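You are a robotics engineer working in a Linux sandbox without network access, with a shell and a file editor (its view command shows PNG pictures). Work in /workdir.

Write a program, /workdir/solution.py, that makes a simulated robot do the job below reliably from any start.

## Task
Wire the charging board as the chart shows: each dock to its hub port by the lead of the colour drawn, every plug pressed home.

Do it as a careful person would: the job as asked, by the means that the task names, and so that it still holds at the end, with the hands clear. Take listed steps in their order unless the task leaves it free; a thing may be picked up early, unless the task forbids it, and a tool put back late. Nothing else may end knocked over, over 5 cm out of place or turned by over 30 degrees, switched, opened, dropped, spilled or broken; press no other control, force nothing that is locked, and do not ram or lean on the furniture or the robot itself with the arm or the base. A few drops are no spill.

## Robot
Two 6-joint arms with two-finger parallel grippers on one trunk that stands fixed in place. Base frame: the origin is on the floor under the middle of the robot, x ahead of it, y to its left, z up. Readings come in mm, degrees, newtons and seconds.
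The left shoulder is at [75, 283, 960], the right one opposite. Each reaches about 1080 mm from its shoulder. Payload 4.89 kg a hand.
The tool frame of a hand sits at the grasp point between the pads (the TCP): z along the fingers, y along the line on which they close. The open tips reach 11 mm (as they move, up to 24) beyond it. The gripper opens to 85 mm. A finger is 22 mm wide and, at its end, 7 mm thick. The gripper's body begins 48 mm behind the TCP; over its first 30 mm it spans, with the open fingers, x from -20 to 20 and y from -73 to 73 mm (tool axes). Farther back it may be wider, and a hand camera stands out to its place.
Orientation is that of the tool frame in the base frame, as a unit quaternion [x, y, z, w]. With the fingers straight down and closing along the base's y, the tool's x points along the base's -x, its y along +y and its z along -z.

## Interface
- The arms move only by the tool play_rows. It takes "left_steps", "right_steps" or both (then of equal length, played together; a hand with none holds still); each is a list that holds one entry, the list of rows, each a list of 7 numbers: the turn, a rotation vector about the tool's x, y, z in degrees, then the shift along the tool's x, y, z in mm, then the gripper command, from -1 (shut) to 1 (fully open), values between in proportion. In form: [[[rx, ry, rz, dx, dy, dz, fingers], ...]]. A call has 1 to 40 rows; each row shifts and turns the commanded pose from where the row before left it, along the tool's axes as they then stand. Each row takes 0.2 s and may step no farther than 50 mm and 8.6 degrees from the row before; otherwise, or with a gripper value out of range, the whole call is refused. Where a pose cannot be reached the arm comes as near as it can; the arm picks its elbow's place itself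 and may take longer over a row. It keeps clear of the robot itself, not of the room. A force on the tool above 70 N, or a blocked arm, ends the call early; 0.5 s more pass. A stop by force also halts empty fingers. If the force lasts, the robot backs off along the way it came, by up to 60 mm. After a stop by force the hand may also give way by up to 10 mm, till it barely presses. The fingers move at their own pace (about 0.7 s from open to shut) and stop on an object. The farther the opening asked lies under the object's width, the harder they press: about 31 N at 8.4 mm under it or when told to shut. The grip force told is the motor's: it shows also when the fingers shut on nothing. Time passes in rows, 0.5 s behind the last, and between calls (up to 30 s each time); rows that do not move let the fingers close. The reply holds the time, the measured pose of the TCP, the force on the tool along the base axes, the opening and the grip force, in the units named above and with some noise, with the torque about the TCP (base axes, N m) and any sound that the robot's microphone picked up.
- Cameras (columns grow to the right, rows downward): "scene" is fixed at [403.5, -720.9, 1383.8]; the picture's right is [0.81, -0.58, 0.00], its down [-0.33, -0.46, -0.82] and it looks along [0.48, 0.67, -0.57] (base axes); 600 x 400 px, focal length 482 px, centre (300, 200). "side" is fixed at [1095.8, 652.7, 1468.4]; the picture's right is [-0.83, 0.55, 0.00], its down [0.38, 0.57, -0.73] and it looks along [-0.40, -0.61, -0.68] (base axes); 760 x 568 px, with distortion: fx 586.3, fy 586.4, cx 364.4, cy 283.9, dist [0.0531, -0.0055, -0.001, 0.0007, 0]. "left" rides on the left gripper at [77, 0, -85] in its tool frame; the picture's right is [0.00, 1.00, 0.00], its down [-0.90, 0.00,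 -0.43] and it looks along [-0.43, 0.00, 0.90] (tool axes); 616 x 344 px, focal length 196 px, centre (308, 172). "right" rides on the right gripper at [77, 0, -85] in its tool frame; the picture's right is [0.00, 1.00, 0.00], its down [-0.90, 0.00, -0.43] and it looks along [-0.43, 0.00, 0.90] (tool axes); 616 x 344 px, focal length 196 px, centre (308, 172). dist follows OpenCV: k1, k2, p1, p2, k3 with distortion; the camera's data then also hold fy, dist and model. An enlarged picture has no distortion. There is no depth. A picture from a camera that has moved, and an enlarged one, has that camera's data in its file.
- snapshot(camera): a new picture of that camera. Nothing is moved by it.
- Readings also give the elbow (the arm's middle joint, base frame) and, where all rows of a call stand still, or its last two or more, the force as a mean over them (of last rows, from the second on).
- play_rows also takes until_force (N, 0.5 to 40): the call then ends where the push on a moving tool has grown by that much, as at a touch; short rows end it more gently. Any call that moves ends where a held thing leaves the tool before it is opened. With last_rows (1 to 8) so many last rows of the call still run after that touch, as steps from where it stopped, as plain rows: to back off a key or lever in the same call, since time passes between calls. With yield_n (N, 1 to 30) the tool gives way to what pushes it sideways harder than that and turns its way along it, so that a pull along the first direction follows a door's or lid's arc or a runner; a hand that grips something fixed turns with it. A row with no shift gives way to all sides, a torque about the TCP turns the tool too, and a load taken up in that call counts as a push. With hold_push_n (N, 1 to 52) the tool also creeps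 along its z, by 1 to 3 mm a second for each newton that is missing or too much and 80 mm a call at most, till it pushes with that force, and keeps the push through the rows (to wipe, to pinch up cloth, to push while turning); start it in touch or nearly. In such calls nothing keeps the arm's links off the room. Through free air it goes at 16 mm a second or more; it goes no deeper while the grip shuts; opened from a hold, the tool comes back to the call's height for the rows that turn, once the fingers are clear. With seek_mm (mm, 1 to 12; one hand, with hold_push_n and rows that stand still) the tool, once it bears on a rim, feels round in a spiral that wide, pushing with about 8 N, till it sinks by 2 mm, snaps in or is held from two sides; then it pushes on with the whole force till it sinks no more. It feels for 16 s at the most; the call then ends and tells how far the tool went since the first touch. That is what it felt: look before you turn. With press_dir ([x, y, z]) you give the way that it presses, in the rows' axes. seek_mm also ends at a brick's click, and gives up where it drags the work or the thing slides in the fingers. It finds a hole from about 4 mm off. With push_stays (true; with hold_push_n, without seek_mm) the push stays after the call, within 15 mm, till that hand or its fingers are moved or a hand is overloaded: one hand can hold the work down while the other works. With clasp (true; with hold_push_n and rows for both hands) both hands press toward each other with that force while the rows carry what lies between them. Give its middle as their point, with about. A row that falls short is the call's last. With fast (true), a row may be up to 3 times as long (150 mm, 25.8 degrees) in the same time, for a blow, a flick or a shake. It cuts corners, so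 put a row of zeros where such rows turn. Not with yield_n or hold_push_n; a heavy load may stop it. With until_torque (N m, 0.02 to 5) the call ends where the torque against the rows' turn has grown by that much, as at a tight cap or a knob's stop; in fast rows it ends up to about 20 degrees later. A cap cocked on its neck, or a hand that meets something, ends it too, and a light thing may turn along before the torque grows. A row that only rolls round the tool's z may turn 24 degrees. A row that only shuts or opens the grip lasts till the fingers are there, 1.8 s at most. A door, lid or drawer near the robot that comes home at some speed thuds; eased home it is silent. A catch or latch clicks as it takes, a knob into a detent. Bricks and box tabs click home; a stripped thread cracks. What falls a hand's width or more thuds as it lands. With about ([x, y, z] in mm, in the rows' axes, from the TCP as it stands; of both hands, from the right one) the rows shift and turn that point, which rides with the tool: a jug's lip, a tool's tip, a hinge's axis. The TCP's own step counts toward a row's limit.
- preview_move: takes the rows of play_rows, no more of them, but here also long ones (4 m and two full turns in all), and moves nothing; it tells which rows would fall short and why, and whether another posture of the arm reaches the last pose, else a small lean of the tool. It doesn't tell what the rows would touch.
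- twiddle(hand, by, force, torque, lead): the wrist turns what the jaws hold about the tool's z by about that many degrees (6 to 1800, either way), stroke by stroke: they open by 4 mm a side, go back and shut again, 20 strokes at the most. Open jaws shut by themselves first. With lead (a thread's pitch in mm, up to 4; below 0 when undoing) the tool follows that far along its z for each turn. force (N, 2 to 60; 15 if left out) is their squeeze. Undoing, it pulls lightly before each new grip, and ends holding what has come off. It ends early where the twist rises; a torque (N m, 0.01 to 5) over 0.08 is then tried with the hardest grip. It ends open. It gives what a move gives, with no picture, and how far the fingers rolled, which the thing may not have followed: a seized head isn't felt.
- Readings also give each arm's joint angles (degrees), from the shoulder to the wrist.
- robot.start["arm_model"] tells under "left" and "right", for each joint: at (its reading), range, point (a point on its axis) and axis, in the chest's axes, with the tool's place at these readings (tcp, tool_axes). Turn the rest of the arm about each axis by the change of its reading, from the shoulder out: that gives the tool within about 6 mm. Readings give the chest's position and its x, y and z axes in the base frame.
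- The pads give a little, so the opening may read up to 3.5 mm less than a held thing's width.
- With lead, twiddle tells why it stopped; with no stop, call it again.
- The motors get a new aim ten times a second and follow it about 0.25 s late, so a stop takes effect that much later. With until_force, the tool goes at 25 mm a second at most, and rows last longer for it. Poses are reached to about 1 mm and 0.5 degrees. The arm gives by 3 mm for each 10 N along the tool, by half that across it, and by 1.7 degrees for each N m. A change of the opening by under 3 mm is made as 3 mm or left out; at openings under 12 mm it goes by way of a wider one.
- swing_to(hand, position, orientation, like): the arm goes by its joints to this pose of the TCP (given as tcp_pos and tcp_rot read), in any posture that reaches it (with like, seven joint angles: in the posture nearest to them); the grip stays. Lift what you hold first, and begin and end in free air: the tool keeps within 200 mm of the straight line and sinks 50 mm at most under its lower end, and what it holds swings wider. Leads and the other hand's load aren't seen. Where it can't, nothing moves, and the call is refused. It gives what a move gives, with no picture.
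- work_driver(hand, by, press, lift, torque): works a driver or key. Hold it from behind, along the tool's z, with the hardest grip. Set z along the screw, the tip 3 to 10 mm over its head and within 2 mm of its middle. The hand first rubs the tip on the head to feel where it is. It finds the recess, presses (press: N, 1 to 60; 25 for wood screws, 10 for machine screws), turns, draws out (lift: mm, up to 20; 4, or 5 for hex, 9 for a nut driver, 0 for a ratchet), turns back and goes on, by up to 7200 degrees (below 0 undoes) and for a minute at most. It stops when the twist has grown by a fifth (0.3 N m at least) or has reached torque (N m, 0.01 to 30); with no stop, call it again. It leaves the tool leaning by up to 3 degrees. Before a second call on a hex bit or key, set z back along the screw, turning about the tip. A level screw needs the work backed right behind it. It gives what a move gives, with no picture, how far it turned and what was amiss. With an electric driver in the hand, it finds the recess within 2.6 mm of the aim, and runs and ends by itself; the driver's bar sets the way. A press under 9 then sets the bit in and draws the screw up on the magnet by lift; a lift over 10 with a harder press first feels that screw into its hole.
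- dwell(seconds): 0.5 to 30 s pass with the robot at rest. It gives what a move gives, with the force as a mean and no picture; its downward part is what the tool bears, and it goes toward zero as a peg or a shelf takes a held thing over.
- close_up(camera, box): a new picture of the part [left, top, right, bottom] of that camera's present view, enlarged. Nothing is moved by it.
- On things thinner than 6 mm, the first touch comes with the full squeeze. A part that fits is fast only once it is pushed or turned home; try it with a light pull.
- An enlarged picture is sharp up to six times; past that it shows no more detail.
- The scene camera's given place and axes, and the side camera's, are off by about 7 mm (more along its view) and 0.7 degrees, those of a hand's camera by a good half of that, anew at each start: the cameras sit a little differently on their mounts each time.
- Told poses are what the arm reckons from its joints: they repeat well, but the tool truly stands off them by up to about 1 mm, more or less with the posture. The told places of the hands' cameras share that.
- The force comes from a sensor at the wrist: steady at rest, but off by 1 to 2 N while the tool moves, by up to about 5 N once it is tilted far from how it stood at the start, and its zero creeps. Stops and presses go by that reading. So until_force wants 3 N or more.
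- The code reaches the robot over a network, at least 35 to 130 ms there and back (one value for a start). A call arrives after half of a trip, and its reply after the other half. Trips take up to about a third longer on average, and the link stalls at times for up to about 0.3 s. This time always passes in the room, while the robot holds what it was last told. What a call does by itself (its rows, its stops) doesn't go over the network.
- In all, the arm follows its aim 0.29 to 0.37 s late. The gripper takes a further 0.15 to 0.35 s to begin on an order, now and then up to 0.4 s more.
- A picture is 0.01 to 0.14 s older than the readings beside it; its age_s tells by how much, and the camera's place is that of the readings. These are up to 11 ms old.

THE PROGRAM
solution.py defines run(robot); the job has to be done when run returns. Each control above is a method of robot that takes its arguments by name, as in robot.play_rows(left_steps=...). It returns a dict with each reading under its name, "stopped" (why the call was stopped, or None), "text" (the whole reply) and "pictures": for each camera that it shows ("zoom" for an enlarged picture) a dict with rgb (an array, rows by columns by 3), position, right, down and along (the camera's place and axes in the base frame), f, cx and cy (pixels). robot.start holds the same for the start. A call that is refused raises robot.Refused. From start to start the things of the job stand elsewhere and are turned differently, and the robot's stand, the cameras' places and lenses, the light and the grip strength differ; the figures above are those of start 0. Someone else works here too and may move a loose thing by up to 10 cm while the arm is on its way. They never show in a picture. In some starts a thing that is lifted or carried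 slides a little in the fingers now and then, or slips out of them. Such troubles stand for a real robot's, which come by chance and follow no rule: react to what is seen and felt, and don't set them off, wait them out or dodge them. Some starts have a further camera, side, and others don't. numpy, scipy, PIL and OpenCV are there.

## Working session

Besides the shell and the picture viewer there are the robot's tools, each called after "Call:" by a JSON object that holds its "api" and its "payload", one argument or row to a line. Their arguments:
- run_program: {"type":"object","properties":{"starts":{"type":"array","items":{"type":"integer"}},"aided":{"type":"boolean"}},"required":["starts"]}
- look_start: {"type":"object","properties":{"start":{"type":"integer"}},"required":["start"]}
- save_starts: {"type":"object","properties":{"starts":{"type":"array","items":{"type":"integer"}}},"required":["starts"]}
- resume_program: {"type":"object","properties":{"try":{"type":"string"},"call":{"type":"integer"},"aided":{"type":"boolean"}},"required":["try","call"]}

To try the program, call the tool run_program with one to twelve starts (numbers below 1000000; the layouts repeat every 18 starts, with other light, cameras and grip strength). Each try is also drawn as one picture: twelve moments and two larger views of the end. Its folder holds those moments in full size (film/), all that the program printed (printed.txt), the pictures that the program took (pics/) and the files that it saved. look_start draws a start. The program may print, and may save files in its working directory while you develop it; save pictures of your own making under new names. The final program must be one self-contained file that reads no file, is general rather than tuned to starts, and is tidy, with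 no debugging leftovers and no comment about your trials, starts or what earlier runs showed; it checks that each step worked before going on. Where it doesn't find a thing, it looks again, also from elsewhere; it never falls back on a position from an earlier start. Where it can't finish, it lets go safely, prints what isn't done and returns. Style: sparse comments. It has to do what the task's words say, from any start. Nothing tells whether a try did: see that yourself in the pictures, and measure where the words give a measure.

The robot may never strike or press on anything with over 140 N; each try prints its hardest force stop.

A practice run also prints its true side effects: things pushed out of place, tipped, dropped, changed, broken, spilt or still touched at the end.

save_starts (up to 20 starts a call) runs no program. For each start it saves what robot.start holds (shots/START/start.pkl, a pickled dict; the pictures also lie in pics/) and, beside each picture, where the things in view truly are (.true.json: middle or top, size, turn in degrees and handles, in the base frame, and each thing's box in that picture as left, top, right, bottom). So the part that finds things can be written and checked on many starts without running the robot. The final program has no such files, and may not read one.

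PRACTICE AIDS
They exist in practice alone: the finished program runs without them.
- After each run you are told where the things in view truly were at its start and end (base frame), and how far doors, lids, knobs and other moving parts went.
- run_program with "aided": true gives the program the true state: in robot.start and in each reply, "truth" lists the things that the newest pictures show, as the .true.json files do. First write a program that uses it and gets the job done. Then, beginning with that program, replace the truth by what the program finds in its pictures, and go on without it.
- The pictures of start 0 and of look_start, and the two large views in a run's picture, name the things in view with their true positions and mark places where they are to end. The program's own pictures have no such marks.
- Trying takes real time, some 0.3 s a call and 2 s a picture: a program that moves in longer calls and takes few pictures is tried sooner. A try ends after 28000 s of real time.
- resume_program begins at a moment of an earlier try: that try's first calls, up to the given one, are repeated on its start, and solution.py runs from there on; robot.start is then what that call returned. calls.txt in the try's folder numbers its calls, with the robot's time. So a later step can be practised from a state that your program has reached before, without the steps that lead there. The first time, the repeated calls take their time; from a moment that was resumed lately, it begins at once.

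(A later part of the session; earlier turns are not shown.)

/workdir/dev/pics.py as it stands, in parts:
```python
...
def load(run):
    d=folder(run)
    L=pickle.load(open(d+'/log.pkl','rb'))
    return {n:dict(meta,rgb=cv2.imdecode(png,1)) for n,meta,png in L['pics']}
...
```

```bash
cd /workdir && sed -n 331,600p dev/p3_job.py; cat dev/p9_debug.py; cat dev/x4.py
```

```text
            else:
                self.travel_both((holder, self.hang_pose(holder)), (taker, tools[0]), {holder: HIGH})
                self.wait(8)
            views.append(self.look(taker, near, radius))
        plugs = find_plugs(views, lead.colour, [lead.opposite(holder.hold.end).kind], near, 1.5 * radius)
        if not plugs:
            raise Setback(f"the loose {lead.colour} plug is not in sight")
        return plugs[0]

    def take_hanging(self, holder):
        lead, taker = holder.hold.lead, self.other(holder)
        end, near = lead.opposite(holder.hold.end), self.handover
        lead.spot = near - (145 - TABLE) * Z
        taker.spread = end.kind.width + 26
        if lead.setbacks:  # a cord with a kink may hang well to one side
            near = self.sight_hanging(holder, near, 300, 100).pose[:3, 3]
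        seen = self.sight_hanging(holder, near, 200, 50)
        options = []
        for (kind, plug), upright in itertools.product(rolls(seen), (0, 0.5, 1)):
            goal = straightened(plug, upright) @ grasp(kind, SLANT)
            if (kind == end.kind or end.kind == ROUND_PLUG) and self.gap({holder: holder.aim, taker: goal}) > 10:
                options.append((abs(angles(goal)[0] - 65 * taker.side) + 60 * upright, kind, plug, upright))
        if not options:
            raise Setback(f"the loose {lead.colour} plug hangs the wrong way round")
        _, kind, plug, upright = min(options, key=lambda option: option[0])
        offset = grasp(kind, SLANT)
        self.travel({taker: straightened(plug, upright) @ shift([-20, 0, 25]) @ offset}, {taker: LOW})
        plug = self.confirm(taker, lead, kind, plug, HANGING)
        self.glide(taker, straightened(plug, upright) @ offset, step=12)
        self.close_on(taker, lead, end, kind, plug, LEVELLED)

    def take_standing(self, arm, lead, end):
        """Grip a plug that stands in its socket."""
        arm.spread = end.kind.width + 13
        offset = grasp(end.kind, SLANT)
        self.approach(arm, end, seat(arm, end) @ offset @ shift(-35 * Z))
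        proud = self.proudness(self.look(arm, seat(arm, end)[:3, 3], 32), arm, lead, end) or 0
        if proud > end.kind.metal:
            end.state = LOOSE
            raise Setback(f"the {lead.colour} plug is not in its socket")
        plug = shift(max(proud, 0) * Z) @ seat(arm, end)
        self.glide(arm, plug @ offset, step=12)
        self.close_on(arm, lead, end, end.kind, plug, SLID)

    def let_go(self, arm):
        width, arm.hold = arm.hold.kind.width, None
        self.grip(arm, width + 13)
        self.glide(arm, arm.aim @ shift(-90 * Z), step=30)

    def let_hang(self, arm):
        """Give up a grip so that the plug hangs from the other hand."""
        def station(hand, outward, up, yaw, lean, roll):
            return (shift(self.handover + [0, -outward * hand.side, up])
                    @ leaning(yaw * hand.side, lean, roll * hand.side) @ shift(-hand.hold.grip[:3, 3]))

        keeper = self.other(arm)
        if arm.aim[2, 3] > keeper.aim[2, 3] + 100:
            # the hands pass side by side, or the cord would catch on the rising one
            for hand in (arm, keeper):
                self.travel({hand: station(hand, 100, 170, -15, -10, 25)})
        self.travel({keeper: self.hang_pose(keeper), arm: station(arm, 0, 25, 60, 35, 0)})
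        self.let_go(arm)

    def lay_down(self, arm):
        lead = arm.hold.lead
        if all(end.state == LOOSE for end in lead.ends):
            stance = leaning(-90 * arm.side, 0)
            self.bring(arm, self.board @ shift([90, -430 * arm.side, 330]) @ stance, HIGH)
            self.glide(arm, self.board @ shift([90, -290 * arm.side, TABLE + 55]) @ stance, step=25)
            lead.spot = place(self.board, [90, -290 * arm.side, TABLE])
        self.let_go(arm)

    # ------------------------------------------------------------ plugging

    def approach(self, arm, end, goal):
        """Go to a socket, with the other hand near enough for the cord and watching from the side."""
        other, point = self.other(arm), place(self.board, end.socket + 20 * Z)
        yaws = (68, 58, 80) if end.kind == HUB_PLUG else (80, 70, 55)
        if not other.hold:
            other.spread = 15
        for tool in self.viewpoints(other, point, [(yaw * other.side, lean) for yaw in yaws for lean in (50, 40)], 325):
            if self.gap({arm: goal, other: tool}) > min(self.gap({arm: goal}), 15) - 1:
                return self.travel_both((arm, goal), (other, tool))
        raise Setback("no room for both hands")

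    def sight_in(self, arm):
        """Measure the held plug against the socket below it, with the cameras of both hands."""
        end, other = arm.hold.end, self.other(arm)
        own = self.look(arm, place(arm.board, end.socket + 28 * Z), 34)
        anchor(own, arm.board, end, 3)
        side = self.look(other, place(other.board, end.socket + 20 * Z), 34)
        side.pose = arm.board @ inv(other.board) @ side.pose
        anchor(side, arm.board, end, 6)
        if not self.check_grip(arm, CARRIED, [own, side]):
            self.check_grip(arm, SLID, [own])

    def plug_in(self, arm):
        hold = arm.hold
        end, home = hold.end, seat(arm, hold.end)
        hover = shift((end.kind.metal + 14) * Z) @ home
        self.approach(arm, end, hover @ inv(hold.grip))
        for probes in PROBES:
            self.glide(arm, hover @ inv(hold.grip), step=15)
            self.sight_in(arm)
            if not hold.fit_to_press:
                break
            for probe in probes:
                touch = shift([*probe, end.kind.metal]) @ home @ inv(hold.grip)
                self.push(arm, 22, 11, 0.7 * self.lower(arm, touch, hold.tip, [9, 4]))
                entered = place(inv(arm.board) @ arm.tool, hold.tip)[2] < -1.8
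                if (entered or probe == (0, 0)) and self.press_home(arm):
                    return self.let_go(arm)
        hold.doubtful = True
        self.glide(arm, shift(30 * Z) @ arm.aim)
        raise Setback(f"the {hold.lead.colour} plug needs a new grip")

    def press_home(self, arm):
        """Press the held plug on; True if it then stands in its socket."""
        hold, start = arm.hold, arm.tool[2, 3]
        for force in (22, 28, 34):
            before = arm.tool[2, 3]
            self.push(arm, 24, force)
            if "snap" in self.heard:
                hold.end.state = HOME
                return True
            if before - arm.tool[2, 3] < 0.8:
                break
        if start - arm.tool[2, 3] > 1.5 or hold.end.state == STARTED:
            proud = self.proudness(self.look(arm, seat(arm, hold.end)[:3, 3], 30), arm, hold.lead, hold.end)
            if proud is not None:
                hold.end.judge(proud)
        return hold.end.state != LOOSE

    @staticmethod
    def proudness(view, arm, lead, end):
        """How far the plug stands out of its socket: endless if that is empty, None if neither shows."""
        home, front = seat(arm, end), end.kind.length / 2
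        plug, score = refit([view], lead.colour, end.kind, home, STANDING, arm.tool if arm.hold else None, front)
        if score > 0.35 and coverage(view, lead.colour, end.kind, plug) > 0.7:
            return front - place(inv(home) @ plug, front * X)[0]
        return np.inf if find_socket(view, arm.board, end.socket, end.kind, 3)[1] > 0.85 else None

    def free_arm(self, end):
        arm = self.nearer(place(self.board, end.socket))
        return self.other(arm) if arm.hold else arm

    def press_again(self, lead, end):
        arm = self.free_arm(end)
        self.take_standing(arm, lead, end)
        if self.press_home(arm):
            self.let_go(arm)
        if end.state != HOME:
            raise Setback(f"the {lead.colour} plug is not home")
        end.allowance = 2.8

    def unplug(self, lead, end):
        """Take a plug out again, so that the other end of its lead can be taken hanging."""
        arm = self.free_arm(end)
        self.take_standing(arm, lead, end)
        end.state = LOOSE
        lead.setbacks += 1
        self.glide(arm, shift(18 * Z) @ arm.aim, step=5)
        self.check_grip(arm, (4, *SLID[1:]))

    def step(self, lead):
        holders = [arm for arm in self.arms if arm.hold]
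        poor = [arm for arm in holders if not arm.hold.fit_to_press]
        started = [end for end in lead.ends if end.state == STARTED]
        home = [end for end in lead.ends if end.state == HOME]
        if len(holders) == 2 and poor:
            self.let_hang(poor[0])
        elif len(holders) == 2:
            self.plug_in(next(arm for arm in holders if arm.hold.end is lead.dock))
        elif started:
            self.press_again(lead, started[0])
        elif home and holders and not poor:
            self.plug_in(holders[0])
        elif home:
            self.unplug(lead, home[0])
        elif holders:
            self.take_hanging(holders[0])
        else:
            self.pick_up(lead)

    def wire(self, lead):
        limit = lead.setbacks + PATIENCE
        for _ in range(25):
            if lead.done or lead.setbacks >= limit:
                break
            try:
                self.step(lead)
            except Setback as setback:
                print(setback)
                lead.setbacks += 1
        self.empty_hands()

    def empty_hands(self):
        for arm in sorted(self.arms, key=lambda arm: arm.aim[2, 3]):
            try:
                if arm.hold and self.other(arm).hold:
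                    self.let_hang(arm)
                elif arm.hold:
                    self.lay_down(arm)
            except Setback:
                arm.hold = None
                self.grip(arm, 40)

    def inspect(self):
        """Look at every plug that should be home, from elsewhere if it doesn't show."""
        unsure = [(lead, end) for lead in self.leads for end in lead.ends if end.state != LOOSE]
        for stance in ((0, 35), (30, 30), (-30, 30), (0, 15)):
            waiting = sorted(unsure, key=lambda pair: (-pair[1].socket[1] // 90, pair[1].socket[0]))
            while waiting:
                first = waiting[0][1].socket
                group = [(lead, end) for lead, end in waiting
                         if end.socket[0] == first[0] and norm(end.socket - first) < 100]
                waiting = [pair for pair in waiting if pair not in group]
                point = place(self.board, np.mean([end.socket for _, end in group], axis=0) + 15 * Z)
                arm = self.nearer(point)
                arm.spread = 15
                for tool in self.viewpoints(arm, point, [stance], 330):
                    self.bring(arm, tool)
                    view = self.look(arm, point, 50)
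                    for lead, end in group:
                        proud = self.proudness(view, arm, lead, end)
                        if proud is not None:
                            end.judge(proud)
                            unsure.remove((lead, end))
        for _, end in unsure:
            end.state = STARTED

    def wire_all(self):
        """Leads that lie on top go first, then those whose cords will stand lowest."""
        for _ in range(14):
            waiting = {lead.colour: lead for lead in self.leads if not lead.done}
            if not waiting:
                return
            self.wire(min(waiting.values(), key=lambda lead: (
                lead.setbacks // PATIENCE, len(lead.under & waiting.keys()), -norm(lead.hub.socket - lead.dock.socket))))
            if self.popped or all(lead.done for lead in self.leads):
                self.popped = False
                self.inspect()

    def finish(self):
        self.empty_hands()
        try:
            self.travel({arm: self.resting(arm) for arm in self.arms})
        except Setback as setback:
            print(setback)
        for lead in self.leads:
            if not lead.done:
                print(f"not done: the {lead.colour} lead (hub plug {lead.hub.state}, dock plug {lead.dock.state})")
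        if not self.leads:
            print("not done: no lead is wired")
        elif all(lead.done for lead in self.leads):
            print("all leads are home")


def run(robot):
    job = Job(robot)
    try:
        job.prepare()
        job.survey()
        job.wire_all()
    except (Setback, robot.Refused) as trouble:
        print(trouble)
    job.finish()


# ======================= development wrapper
import pickle, time, traceback, functools
np.set_printoptions(precision=2, suppress=True, linewidth=170)
class Spy:
    def __init__(s, robot):
        s.r = robot; s.start = robot.start; s.Refused = robot.Refused; s.n = 0; s.t = robot.start['time']; s.truth = {}; s.pics = 0; s.last = robot.start
    def __getattr__(s, name):
        def call(**kw):
            reply = getattr(s.r, name)(**kw)
            s.n += 1; s.t = reply.get('time', s.t)
            if name in ('play_rows', 'dwell'): s.last = reply
            if reply.get('truth') and name in ('snapshot', 'close_up'):
                s.truth = reply['truth']
            for pic in reply.get('pictures', {}).values():
                s.pics += 1
                LOG['pics'].append((s.n, {k: v for k, v in pic.items() if k != 'rgb'}, cv2.imencode('.png', pic['rgb'])[1]))
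            for line_ in reply['text'].split('\n'):
                if 'heard' in line_ or 'reach' in line_: say('   ~', line_[:200])
            if reply.get('stopped') and 'as much as was asked' not in reply['stopped']: say('   STOP', reply['stopped'][:200])
            return reply
        return call
LOG = {'pics': [], 'fits': [], 'states': {}}
SPY = None
def say(*a):
    print(f'[{SPY.n} {SPY.t:.0f}s]' if SPY else '', *a)
def six(T):
    return np.concatenate([T[:3, 3], Rotation.from_matrix(T[:3, :3]).as_euler('xyz', degrees=True)])
def wrap(obj, name, after=None, before=None):
    g = globals() if obj is None else None
    f = g[name] if g else getattr(obj, name)
    def w(*a, **k):
        if before: before(*a, **k)
        r = f(*a, **k)
        if after: after(r, *a, **k)
        return r
    if g: g[name] = w
    else: setattr(obj, name, w)
def truths(colour):
    return [(t['size'][0], t['centre'], t.get('yaw'), t.get('tilt')) for t in (SPY.truth or []) if t['name'] == colour + ' plug']
def mid(kind, plug):
    return place(plug, [(kind.metal - RELIEF) / 2, 0, 0])
def ginfo(h):
    return f'grip {h.grip[:3,3]} slant {h.slant:.1f} front {place(inv(h.grip), [11, 0, TIP])[0]:.1f} fit {h.fit_to_press}'
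for n_ in ('pick_up', 'take_hanging', 'plug_in', 'let_hang', 'unplug', 'press_again', 'lay_down'):
    if hasattr(Job, n_):
        wrap(Job, n_, before=lambda s, x, *a, n_=n_, **k: say('==', n_, getattr(x, 'name', ''), getattr(x, 'colour', '') or (x.hold.lead.colour if getattr(x, 'hold', None) else '')))
wrap(Job, 'calibrate', after=lambda r, s, arm: say('calib', arm.name, six(arm.board), six(arm.fix), arm.gains))
wrap(None, 'find_plugs', after=lambda r, views, colour, *a: say('find_plugs', [(p.kind.width, mid(p.kind, p.pose), round(np.degrees(np.arctan2(p.pose[1, 1], p.pose[0, 1]))), p.pose[2, :2], round(float(p.score), 2)) for p in r], truths(colour)))
_fit = refit
def refit(views, colour, kind, guess, play, tool=None, pivot=0):
    r = _fit(views, colour, kind, guess, play, tool, pivot)
    say('  fit', len(views), colour, kind.width, 'moved', six(inv(guess) @ r[0]), 'score %.2f cov %.2f' % (r[1], coverage(views[0], colour, kind, r[0])), *([mid(kind, r[0]), 'tilt %.1f' % np.degrees(np.arccos(-r[0][2, 0])), truths(colour)] if len(views) > 1 else []))
    LOG['fits'].append(dict(n=SPY.n, views=[(v.n, v.pose) for v in views], gains=[v.gains for v in views], colour=colour, kind=tuple(kind), guess=guess, play=play, pivot=pivot, reaches=WIDE, tool=tool, out=r))
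    return r
_pr = Job.proudness
def _proud(view, arm, lead, end):
    r = _pr(view, arm, lead, end); say('  proud', lead.colour, end.socket, r and round(float(r), 2)); return r
Job.proudness = staticmethod(_proud)
wrap(Job, 'check_grip', after=lambda r, s, arm, *a: say('  ', arm.name, 'open', arm.opening, SPY.last[arm.name + '_gripper_force'], ginfo(arm.hold)))
def _pushed(r, s, arm, by, force, nudge=0):
    e = (arm.tool - arm.aim)[:3, 3]
    extra = ''
    if arm.hold:
        h = arm.hold
        extra = f'tip {place(inv(arm.board) @ arm.tool @ h.grip, (h.kind.length / 2 + h.kind.metal) * X) - h.end.socket}'
    say('  push', force, r, 'nudge', nudge, 'tool', arm.tool[:3, 3], 'err', e, 'F', SPY.last[arm.name + '_wrist_force'], extra)
wrap(Cell, 'push', after=_pushed)
_fs = find_socket
def find_socket(view, board, at, kind, reach, grain=0.25):
    r = _fs(view, board, at, kind, reach, grain)
    if grain != 0.25: say('  socket', at, 'off', r[0] - at, 'score %.2f' % r[1])
    return r
wrap(Job, 'survey', after=lambda r, s: say('survey', [(l.colour, l.spot, l.under) for l in s.leads]))
wrap(Job, 'inspect', before=lambda s: say('== inspect'), after=lambda r, s: say('inspected', [(l.colour, l.hub.state, l.dock.state) for l in s.leads]))
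_vinit = View.__init__
def _view(s, *a):
    _vinit(s, *a); s.n = SPY.n; s.gains = a[2] if len(a) > 2 else 1
View.__init__ = _view
def dump_state(job):
    def end(e): return (tuple(e.kind), e.socket, e.state)
    return dict(board=job.board, leads=[(l.colour, end(l.hub), end(l.dock), {k: v for k, v in vars(l).items() if k not in ('colour', 'hub', 'dock', 'ends')}) for l in job.leads],
                arms=[({k: v for k, v in vars(a).items() if k != 'hold'}, a.hold and (a.hold.lead.colour, a.hold.end is a.hold.lead.dock, tuple(a.hold.kind), a.hold.grip, a.hold.doubtful)) for a in job.arms])
def load_state(robot, st):
    job = Job.__new__(Job); job.robot = robot; job.board = st['board']; job.blocks = BLOCKS; job.heard = ''; job.popped = False; job.leads = []; job.arms = []
    def end(t):
        e = End(Kind(*t[0]), t[1]); e.state = t[2]; return e
    for c, h, d, rest in st['leads']:
        l = Lead(c, end(h), end(d)); vars(l).update(rest); job.leads.append(l)
    for d, h in st['arms']:
        a = Arm.__new__(Arm); vars(a).update(d); a.hold = None
        if h:
            l = next(l for l in job.leads if l.colour == h[0]); a.hold = Hold(l, l.ends[h[1]], Kind(*h[2]), h[3]); a.hold.doubtful = h[4]
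        job.arms.append(a)
    return job
for n_ in ('step', 'inspect'):
    wrap(Job, n_, before=lambda s, *a: LOG['states'].__setitem__(SPY.n, pickle.dumps(dump_state(s))))
_init = Setback.__init__
def _setback(s, *a):
    say('!! setback', *a); _init(s, *a)
    LOG['n'] = LOG.get('n', 0) + 1
    if LOG['n'] > MAXSET: raise RuntimeError('too many setbacks')
MAXSET = 14
Setback.__init__ = _setback
def final_pics(spy):
    spy.close_up(camera='scene', box=[150, 110, 450, 310])
_run = run
def run(robot):
    global SPY
    SPY = Spy(robot)
    t0 = time.process_time()
    try:
        _run(SPY)
    except Exception:
        traceback.print_exc(file=__import__('sys').stdout)
    try: final_pics(SPY)
    except Exception: traceback.print_exc(file=__import__('sys').stdout)
    say('END pics', SPY.pics, 'cpu %.0f' % (time.process_time() - t0))
    pickle.dump(LOG, open('log.pkl', 'wb'))
def _run(robot):
    job = load_state(robot, STATE)
    arm = job.arms[1]; other = job.arms[0]
    for a in job.arms: a.gains = 1
    plug = arm.tool @ arm.hold.grip
    back = -plug[:3, 0] * [1, 1, 0]
    start = arm.aim
    pt = plug[:3, 3] + 60 * back
    job.travel({other: shift([700, -60, 1000]) @ leaning(80, 50)})
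    for b, up in ((0, 40), (60, 110), (130, 200), (130, 260), (130, 320), (130, 380), (130, 440)):
        job.glide(arm, shift(b * back + up * Z) @ start, step=25)
        job.look(other, pt + 120 * Z, 220)
    job.travel({other: job.resting(other)})
    job.travel({arm: job.hang_pose(arm)}, {arm: HIGH})
    robot.snapshot(camera='scene')
```

```bash
cd /workdir && cat dev/ed.py && cat dev/sum.sh && ls runs | tail -30 && python - <<'E'
import json,glob
f=sorted(glob.glob('shots/8/pics/*scene*.true.json'))[0]
t=json.load(open(f))
for x in (t if isinstance(t,list) else t.get('things',t)):
    print(json.dumps(x)[:260])
E
```

```text
class F:
    def __init__(s,p): s.p='/workdir/dev/'+p; s.s=open(s.p).read()
    def sub(s,a,b):
        assert s.s.count(a)==1,(s.s.count(a),a)
        s.s=s.s.replace(a,b); s.save(); return s
    def between(s,a,b,new):
        i=s.s.index(a); j=s.s.index(b,i); s.s=s.s[:i]+new+s.s[j:]; s.save(); return s
    def save(s): open(s.p,'w').write(s.s)
p1,p2,p3,p9=F('p1_base.py'),F('p2_cell.py'),F('p3_job.py'),F('p9_debug.py')
#!/bin/sh
# brief of runs
for r in "$@"; do for d in /workdir/runs/$(printf %03d $r)_*; do echo "#### $d"; grep -a "setback\|heard: [^s]\|STOP\|Traceback\|Error\|not done\|all leads\|END\|== \(let_hang\|unplug\|press_again\|lay_down\)\|reach" $d/printed.txt | cut -c1-170; echo "pushes: 11:$(grep -ac 'push 11' $d/printed.txt) 22:$(grep -ac 'push 22' $d/printed.txt) 28:$(grep -ac 'push 28' $d/printed.txt) 34:$(grep -ac 'push 34' $d/printed.txt)"; done; done
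002_start0
003_start0
004_start0
005_start0
006_start0
007_start0
008_start0
009_start0
010_start0
011_start0
012_start0
013_start0
014_start0
015_start0
016_start0
017_start1
017_start2
017_start3
017_start4
018_start3
019_start3
020_start5
020_start8
020_start9
021_start8
{"name": "red lead", "centre": [679.0, -324.0, 742.0], "corners": [[695.0, -385.0, 742.0], [700.0, -248.0, 744.0], [659.0, -246.0, 744.0], [663.0, -387.0, 742.0]], "top_z": 744.0, "box": [392, 303, 473, 382]}
{"name": "red plug", "centre": [659.0, -227.0, 744.0], "size": [17.0, 9.0, 42.0], "yaw": 0.0, "tilt": 90, "foot_top_z": [740.0, 749.0], "box": [374, 295, 394, 315]}
{"name": "red plug", "centre": [701.0, -231.0, 744.0], "size": [13.0, 8.0, 38.0], "yaw": -1.0, "tilt": 90, "foot_top_z": [740.0, 748.0], "box": [398, 288, 414, 305]}
{"name": "green lead", "centre": [612.0, 347.0, 742.0], "corners": [[643.0, 403.0, 742.0], [611.0, 411.0, 742.0], [571.0, 278.0, 744.0], [612.0, 267.0, 745.0]], "top_z": 745.0, "box": [199, 129, 228, 163]}
{"name": "green plug", "centre": [566.0, 260.0, 744.0], "size": [17.0, 9.0, 42.0], "yaw": 164.0, "tilt": 90, "foot_top_z": [740.0, 749.0], "box": [205, 163, 214, 175]}
{"name": "green plug", "centre": [606.0, 248.0, 745.0], "size": [11.0, 10.0, 42.0], "yaw": 164.0, "tilt": 90, "foot_top_z": [740.0, 750.0], "box": [226, 160, 232, 172]}
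{"name": "blue lead", "centre": [757.0, -371.0, 742.0], "corners": [[792.0, -301.0, 744.0], [758.0, -292.0, 744.0], [729.0, -429.0, 742.0], [758.0, -433.0, 742.0]], "top_z": 744.0, "box": [459, 304, 529, 384]}
{"name": "blue plug", "centre": [762.0, -273.0, 744.0], "size": [17.0, 9.0, 42.0], "yaw": -13.0, "tilt": 90, "foot_top_z": [740.0, 749.0], "box": [443, 289, 461, 310]}
{"name": "blue plug", "centre": [797.0, -285.0, 744.0], "size": [13.0, 8.0, 38.0], "yaw": -15.0, "tilt": 90, "foot_top_z": [740.0, 748.0], "box": [466, 287, 480, 305]}
{"name": "orange lead", "centre": [816.0, 405.0, 743.0], "corners": [[855.0, 344.0, 745.0], [806.0, 466.0, 742.0], [777.0, 451.0, 743.0], [836.0, 324.0, 744.0]], "top_z": 745.0, "box": [255, 101, 304, 123]}
{"name": "orange plug", "centre": [843.0, 307.0, 744.0], "size": [17.0, 9.0, 42.0], "yaw": -158.0, "tilt": 90, "foot_top_z": [740.0, 749.0], "box": [301, 121, 314, 130]}
{"name": "orange plug", "centre": [860.0, 326.0, 745.0], "size": [11.0, 10.0, 42.0], "yaw": -165.0, "tilt": 90, "foot_top_z": [740.0, 750.0], "box": [304, 116, 315, 124]}
{"name": "purple lead", "centre": [769.0, 409.0, 743.0], "corners": [[806.0, 458.0, 745.0], [775.0, 471.0, 745.0], [723.0, 351.0, 744.0], [767.0, 322.0, 744.0]], "top_z": 746.0, "box": [247, 100, 278, 130]}
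{"name": "purple plug", "centre": [719.0, 332.0, 744.0], "size": [17.0, 9.0, 42.0], "yaw": 169.0, "tilt": 90, "foot_top_z": [740.0, 749.0], "box": [253, 129, 263, 140]}
{"name": "purple plug", "centre": [763.0, 306.0, 744.0], "size": [13.0, 8.0, 38.0], "yaw": 166.0, "tilt": 90, "foot_top_z": [740.0, 748.0], "box": [276, 130, 284, 139]}
```

```bash
cd /workdir && ls runs/020_start5 && head -c 1500 runs/020_start5/calls.txt && python - <<'E'
import json,glob
for s in (0,5,8):
    f=sorted(glob.glob(f'shots/{s}/pics/*.true.json'))
    for g in f:
        t=json.load(open(g))
        print(g, sorted({x['name'] for x in (t if isinstance(t,list) else t.get('things',t))}))
E
```

```text
calls.txt
film
film.png
log.pkl
pics
printed.txt
solution.py
1 4.8 s play_rows
2 4.9 s close_up
3 8.3 s play_rows
4 8.4 s close_up
5 12.9 s play_rows
6 13.0 s close_up
7 19.5 s play_rows
8 19.6 s close_up
9 24.0 s play_rows
10 24.1 s close_up
11 28.2 s play_rows
12 28.3 s close_up
13 31.8 s play_rows
14 31.9 s close_up
15 36.4 s play_rows
16 36.5 s close_up
17 43.0 s play_rows
18 43.1 s close_up
19 49.3 s play_rows
20 49.5 s close_up
21 52.8 s play_rows
22 52.9 s close_up
23 54.7 s play_rows
24 54.8 s close_up
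25 55.0 s close_up
26 57.7 s play_rows
27 57.8 s close_up
28 63.0 s play_rows
29 63.1 s close_up
30 64.2 s play_rows
31 66.3 s play_rows
32 67.7 s play_rows
33 67.9 s close_up
34 73.7 s play_rows
35 82.3 s dwell
36 82.5 s close_up
37 85.1 s play_rows
38 85.2 s close_up
39 87.4 s play_rows
40 87.6 s close_up
41 89.0 s play_rows
42 90.4 s play_rows
43 90.6 s close_up
44 111.3 s play_rows
45 112.3 s play_rows
46 112.4 s close_up
47 112.6 s close_up
48 113.7 s play_rows
49 114.7 s play_rows
50 116.6 s play_rows
51 118.5 s play_rows
52 119.8 s play_rows
53 121.2 s play_rows
54 126.3 s play_rows
55 127.3 s play_rows
56 127.6 s close_up
57 127.8 s close_up
58 128.9 s play_rows
59 129.9 s play_rows
60 131.8 s play_rows
61 134.2 s play_rows
62 135.6 s play_rows
63 137.1 s play_rows
64 143.6 s play_rows
65 143.8 s close_up
66 144.0 s close_up
67 148.0 s play_rows
68 148.1 s close_up
69 153.9 s play_rows
70 154.1 s close_up
71 155.2 s play_rows
72 157.3 s play_rows
73 158.7 s play_rows
74 158.8 s close_up
75 164.6 s play_rows
76 173.2 s dweshots/0/pics/000_left.true.json ['blue lead', 'blue plug', 'green lead', 'green plug', 'orange lead', 'orange plug', 'purple lead', 'purple plug', 'red lead', 'red plug']
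shots/0/pics/000_right.true.json ['blue lead', 'blue plug', 'green lead', 'green plug', 'orange lead', 'orange plug', 'purple lead', 'purple plug', 'red lead', 'red plug']
shots/0/pics/000_scene.true.json ['blue lead', 'blue plug', 'green lead', 'green plug', 'orange lead', 'orange plug', 'purple lead', 'purple plug', 'red lead', 'red plug']
shots/0/pics/000_side.true.json ['blue lead', 'blue plug', 'green lead', 'green plug', 'orange lead', 'orange plug', 'purple lead', 'purple plug', 'red lead', 'red plug']
shots/5/pics/000_left.true.json ['blue lead', 'blue plug', 'green lead', 'green plug', 'orange lead', 'orange plug', 'purple lead', 'purple plug', 'red lead', 'red plug']
shots/5/pics/000_right.true.json ['blue lead', 'blue plug', 'green lead', 'green plug', 'orange lead', 'orange plug', 'purple lead', 'purple plug', 'red lead', 'red plug']
shots/5/pics/000_scene.true.json ['blue lead', 'blue plug', 'green lead', 'green plug', 'orange lead', 'orange plug', 'purple lead', 'purple plug', 'red lead', 'red plug']
shots/5/pics/000_side.true.json ['blue lead', 'blue plug', 'green lead', 'green plug', 'orange lead', 'orange plug', 'purple lead', 'purple plug', 'red lead', 'red plug']
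shots/8/pics/000_left.true.json ['blue lead', 'blue plug', 'green lead', 'green plug', 'orange lead', 'orange plug', 'purple lead', 'purple plug', 'red lead', 'red plug']
shots/8/pics/000_right.true.json ['blue lead', 'blue plug', 'green lead', 'green plug', 'orange lead', 'orange plug', 'purple lead', 'purple plug', 'red lead', 'red plug']
shots/8/pics/000_scene.true.json ['blue lead', 'blue plug', 'green lead', 'green plug', 'orange lead', 'orange plug', 'purple lead', 'purple plug', 'red lead', 'red plug']
shots/8/pics/000_side.true.json ['blue lead', 'blue plug', 'green lead', 'green plug', 'orange lead', 'orange plug', 'purple lead', 'purple plug', 'red lead', 'red plug']
```

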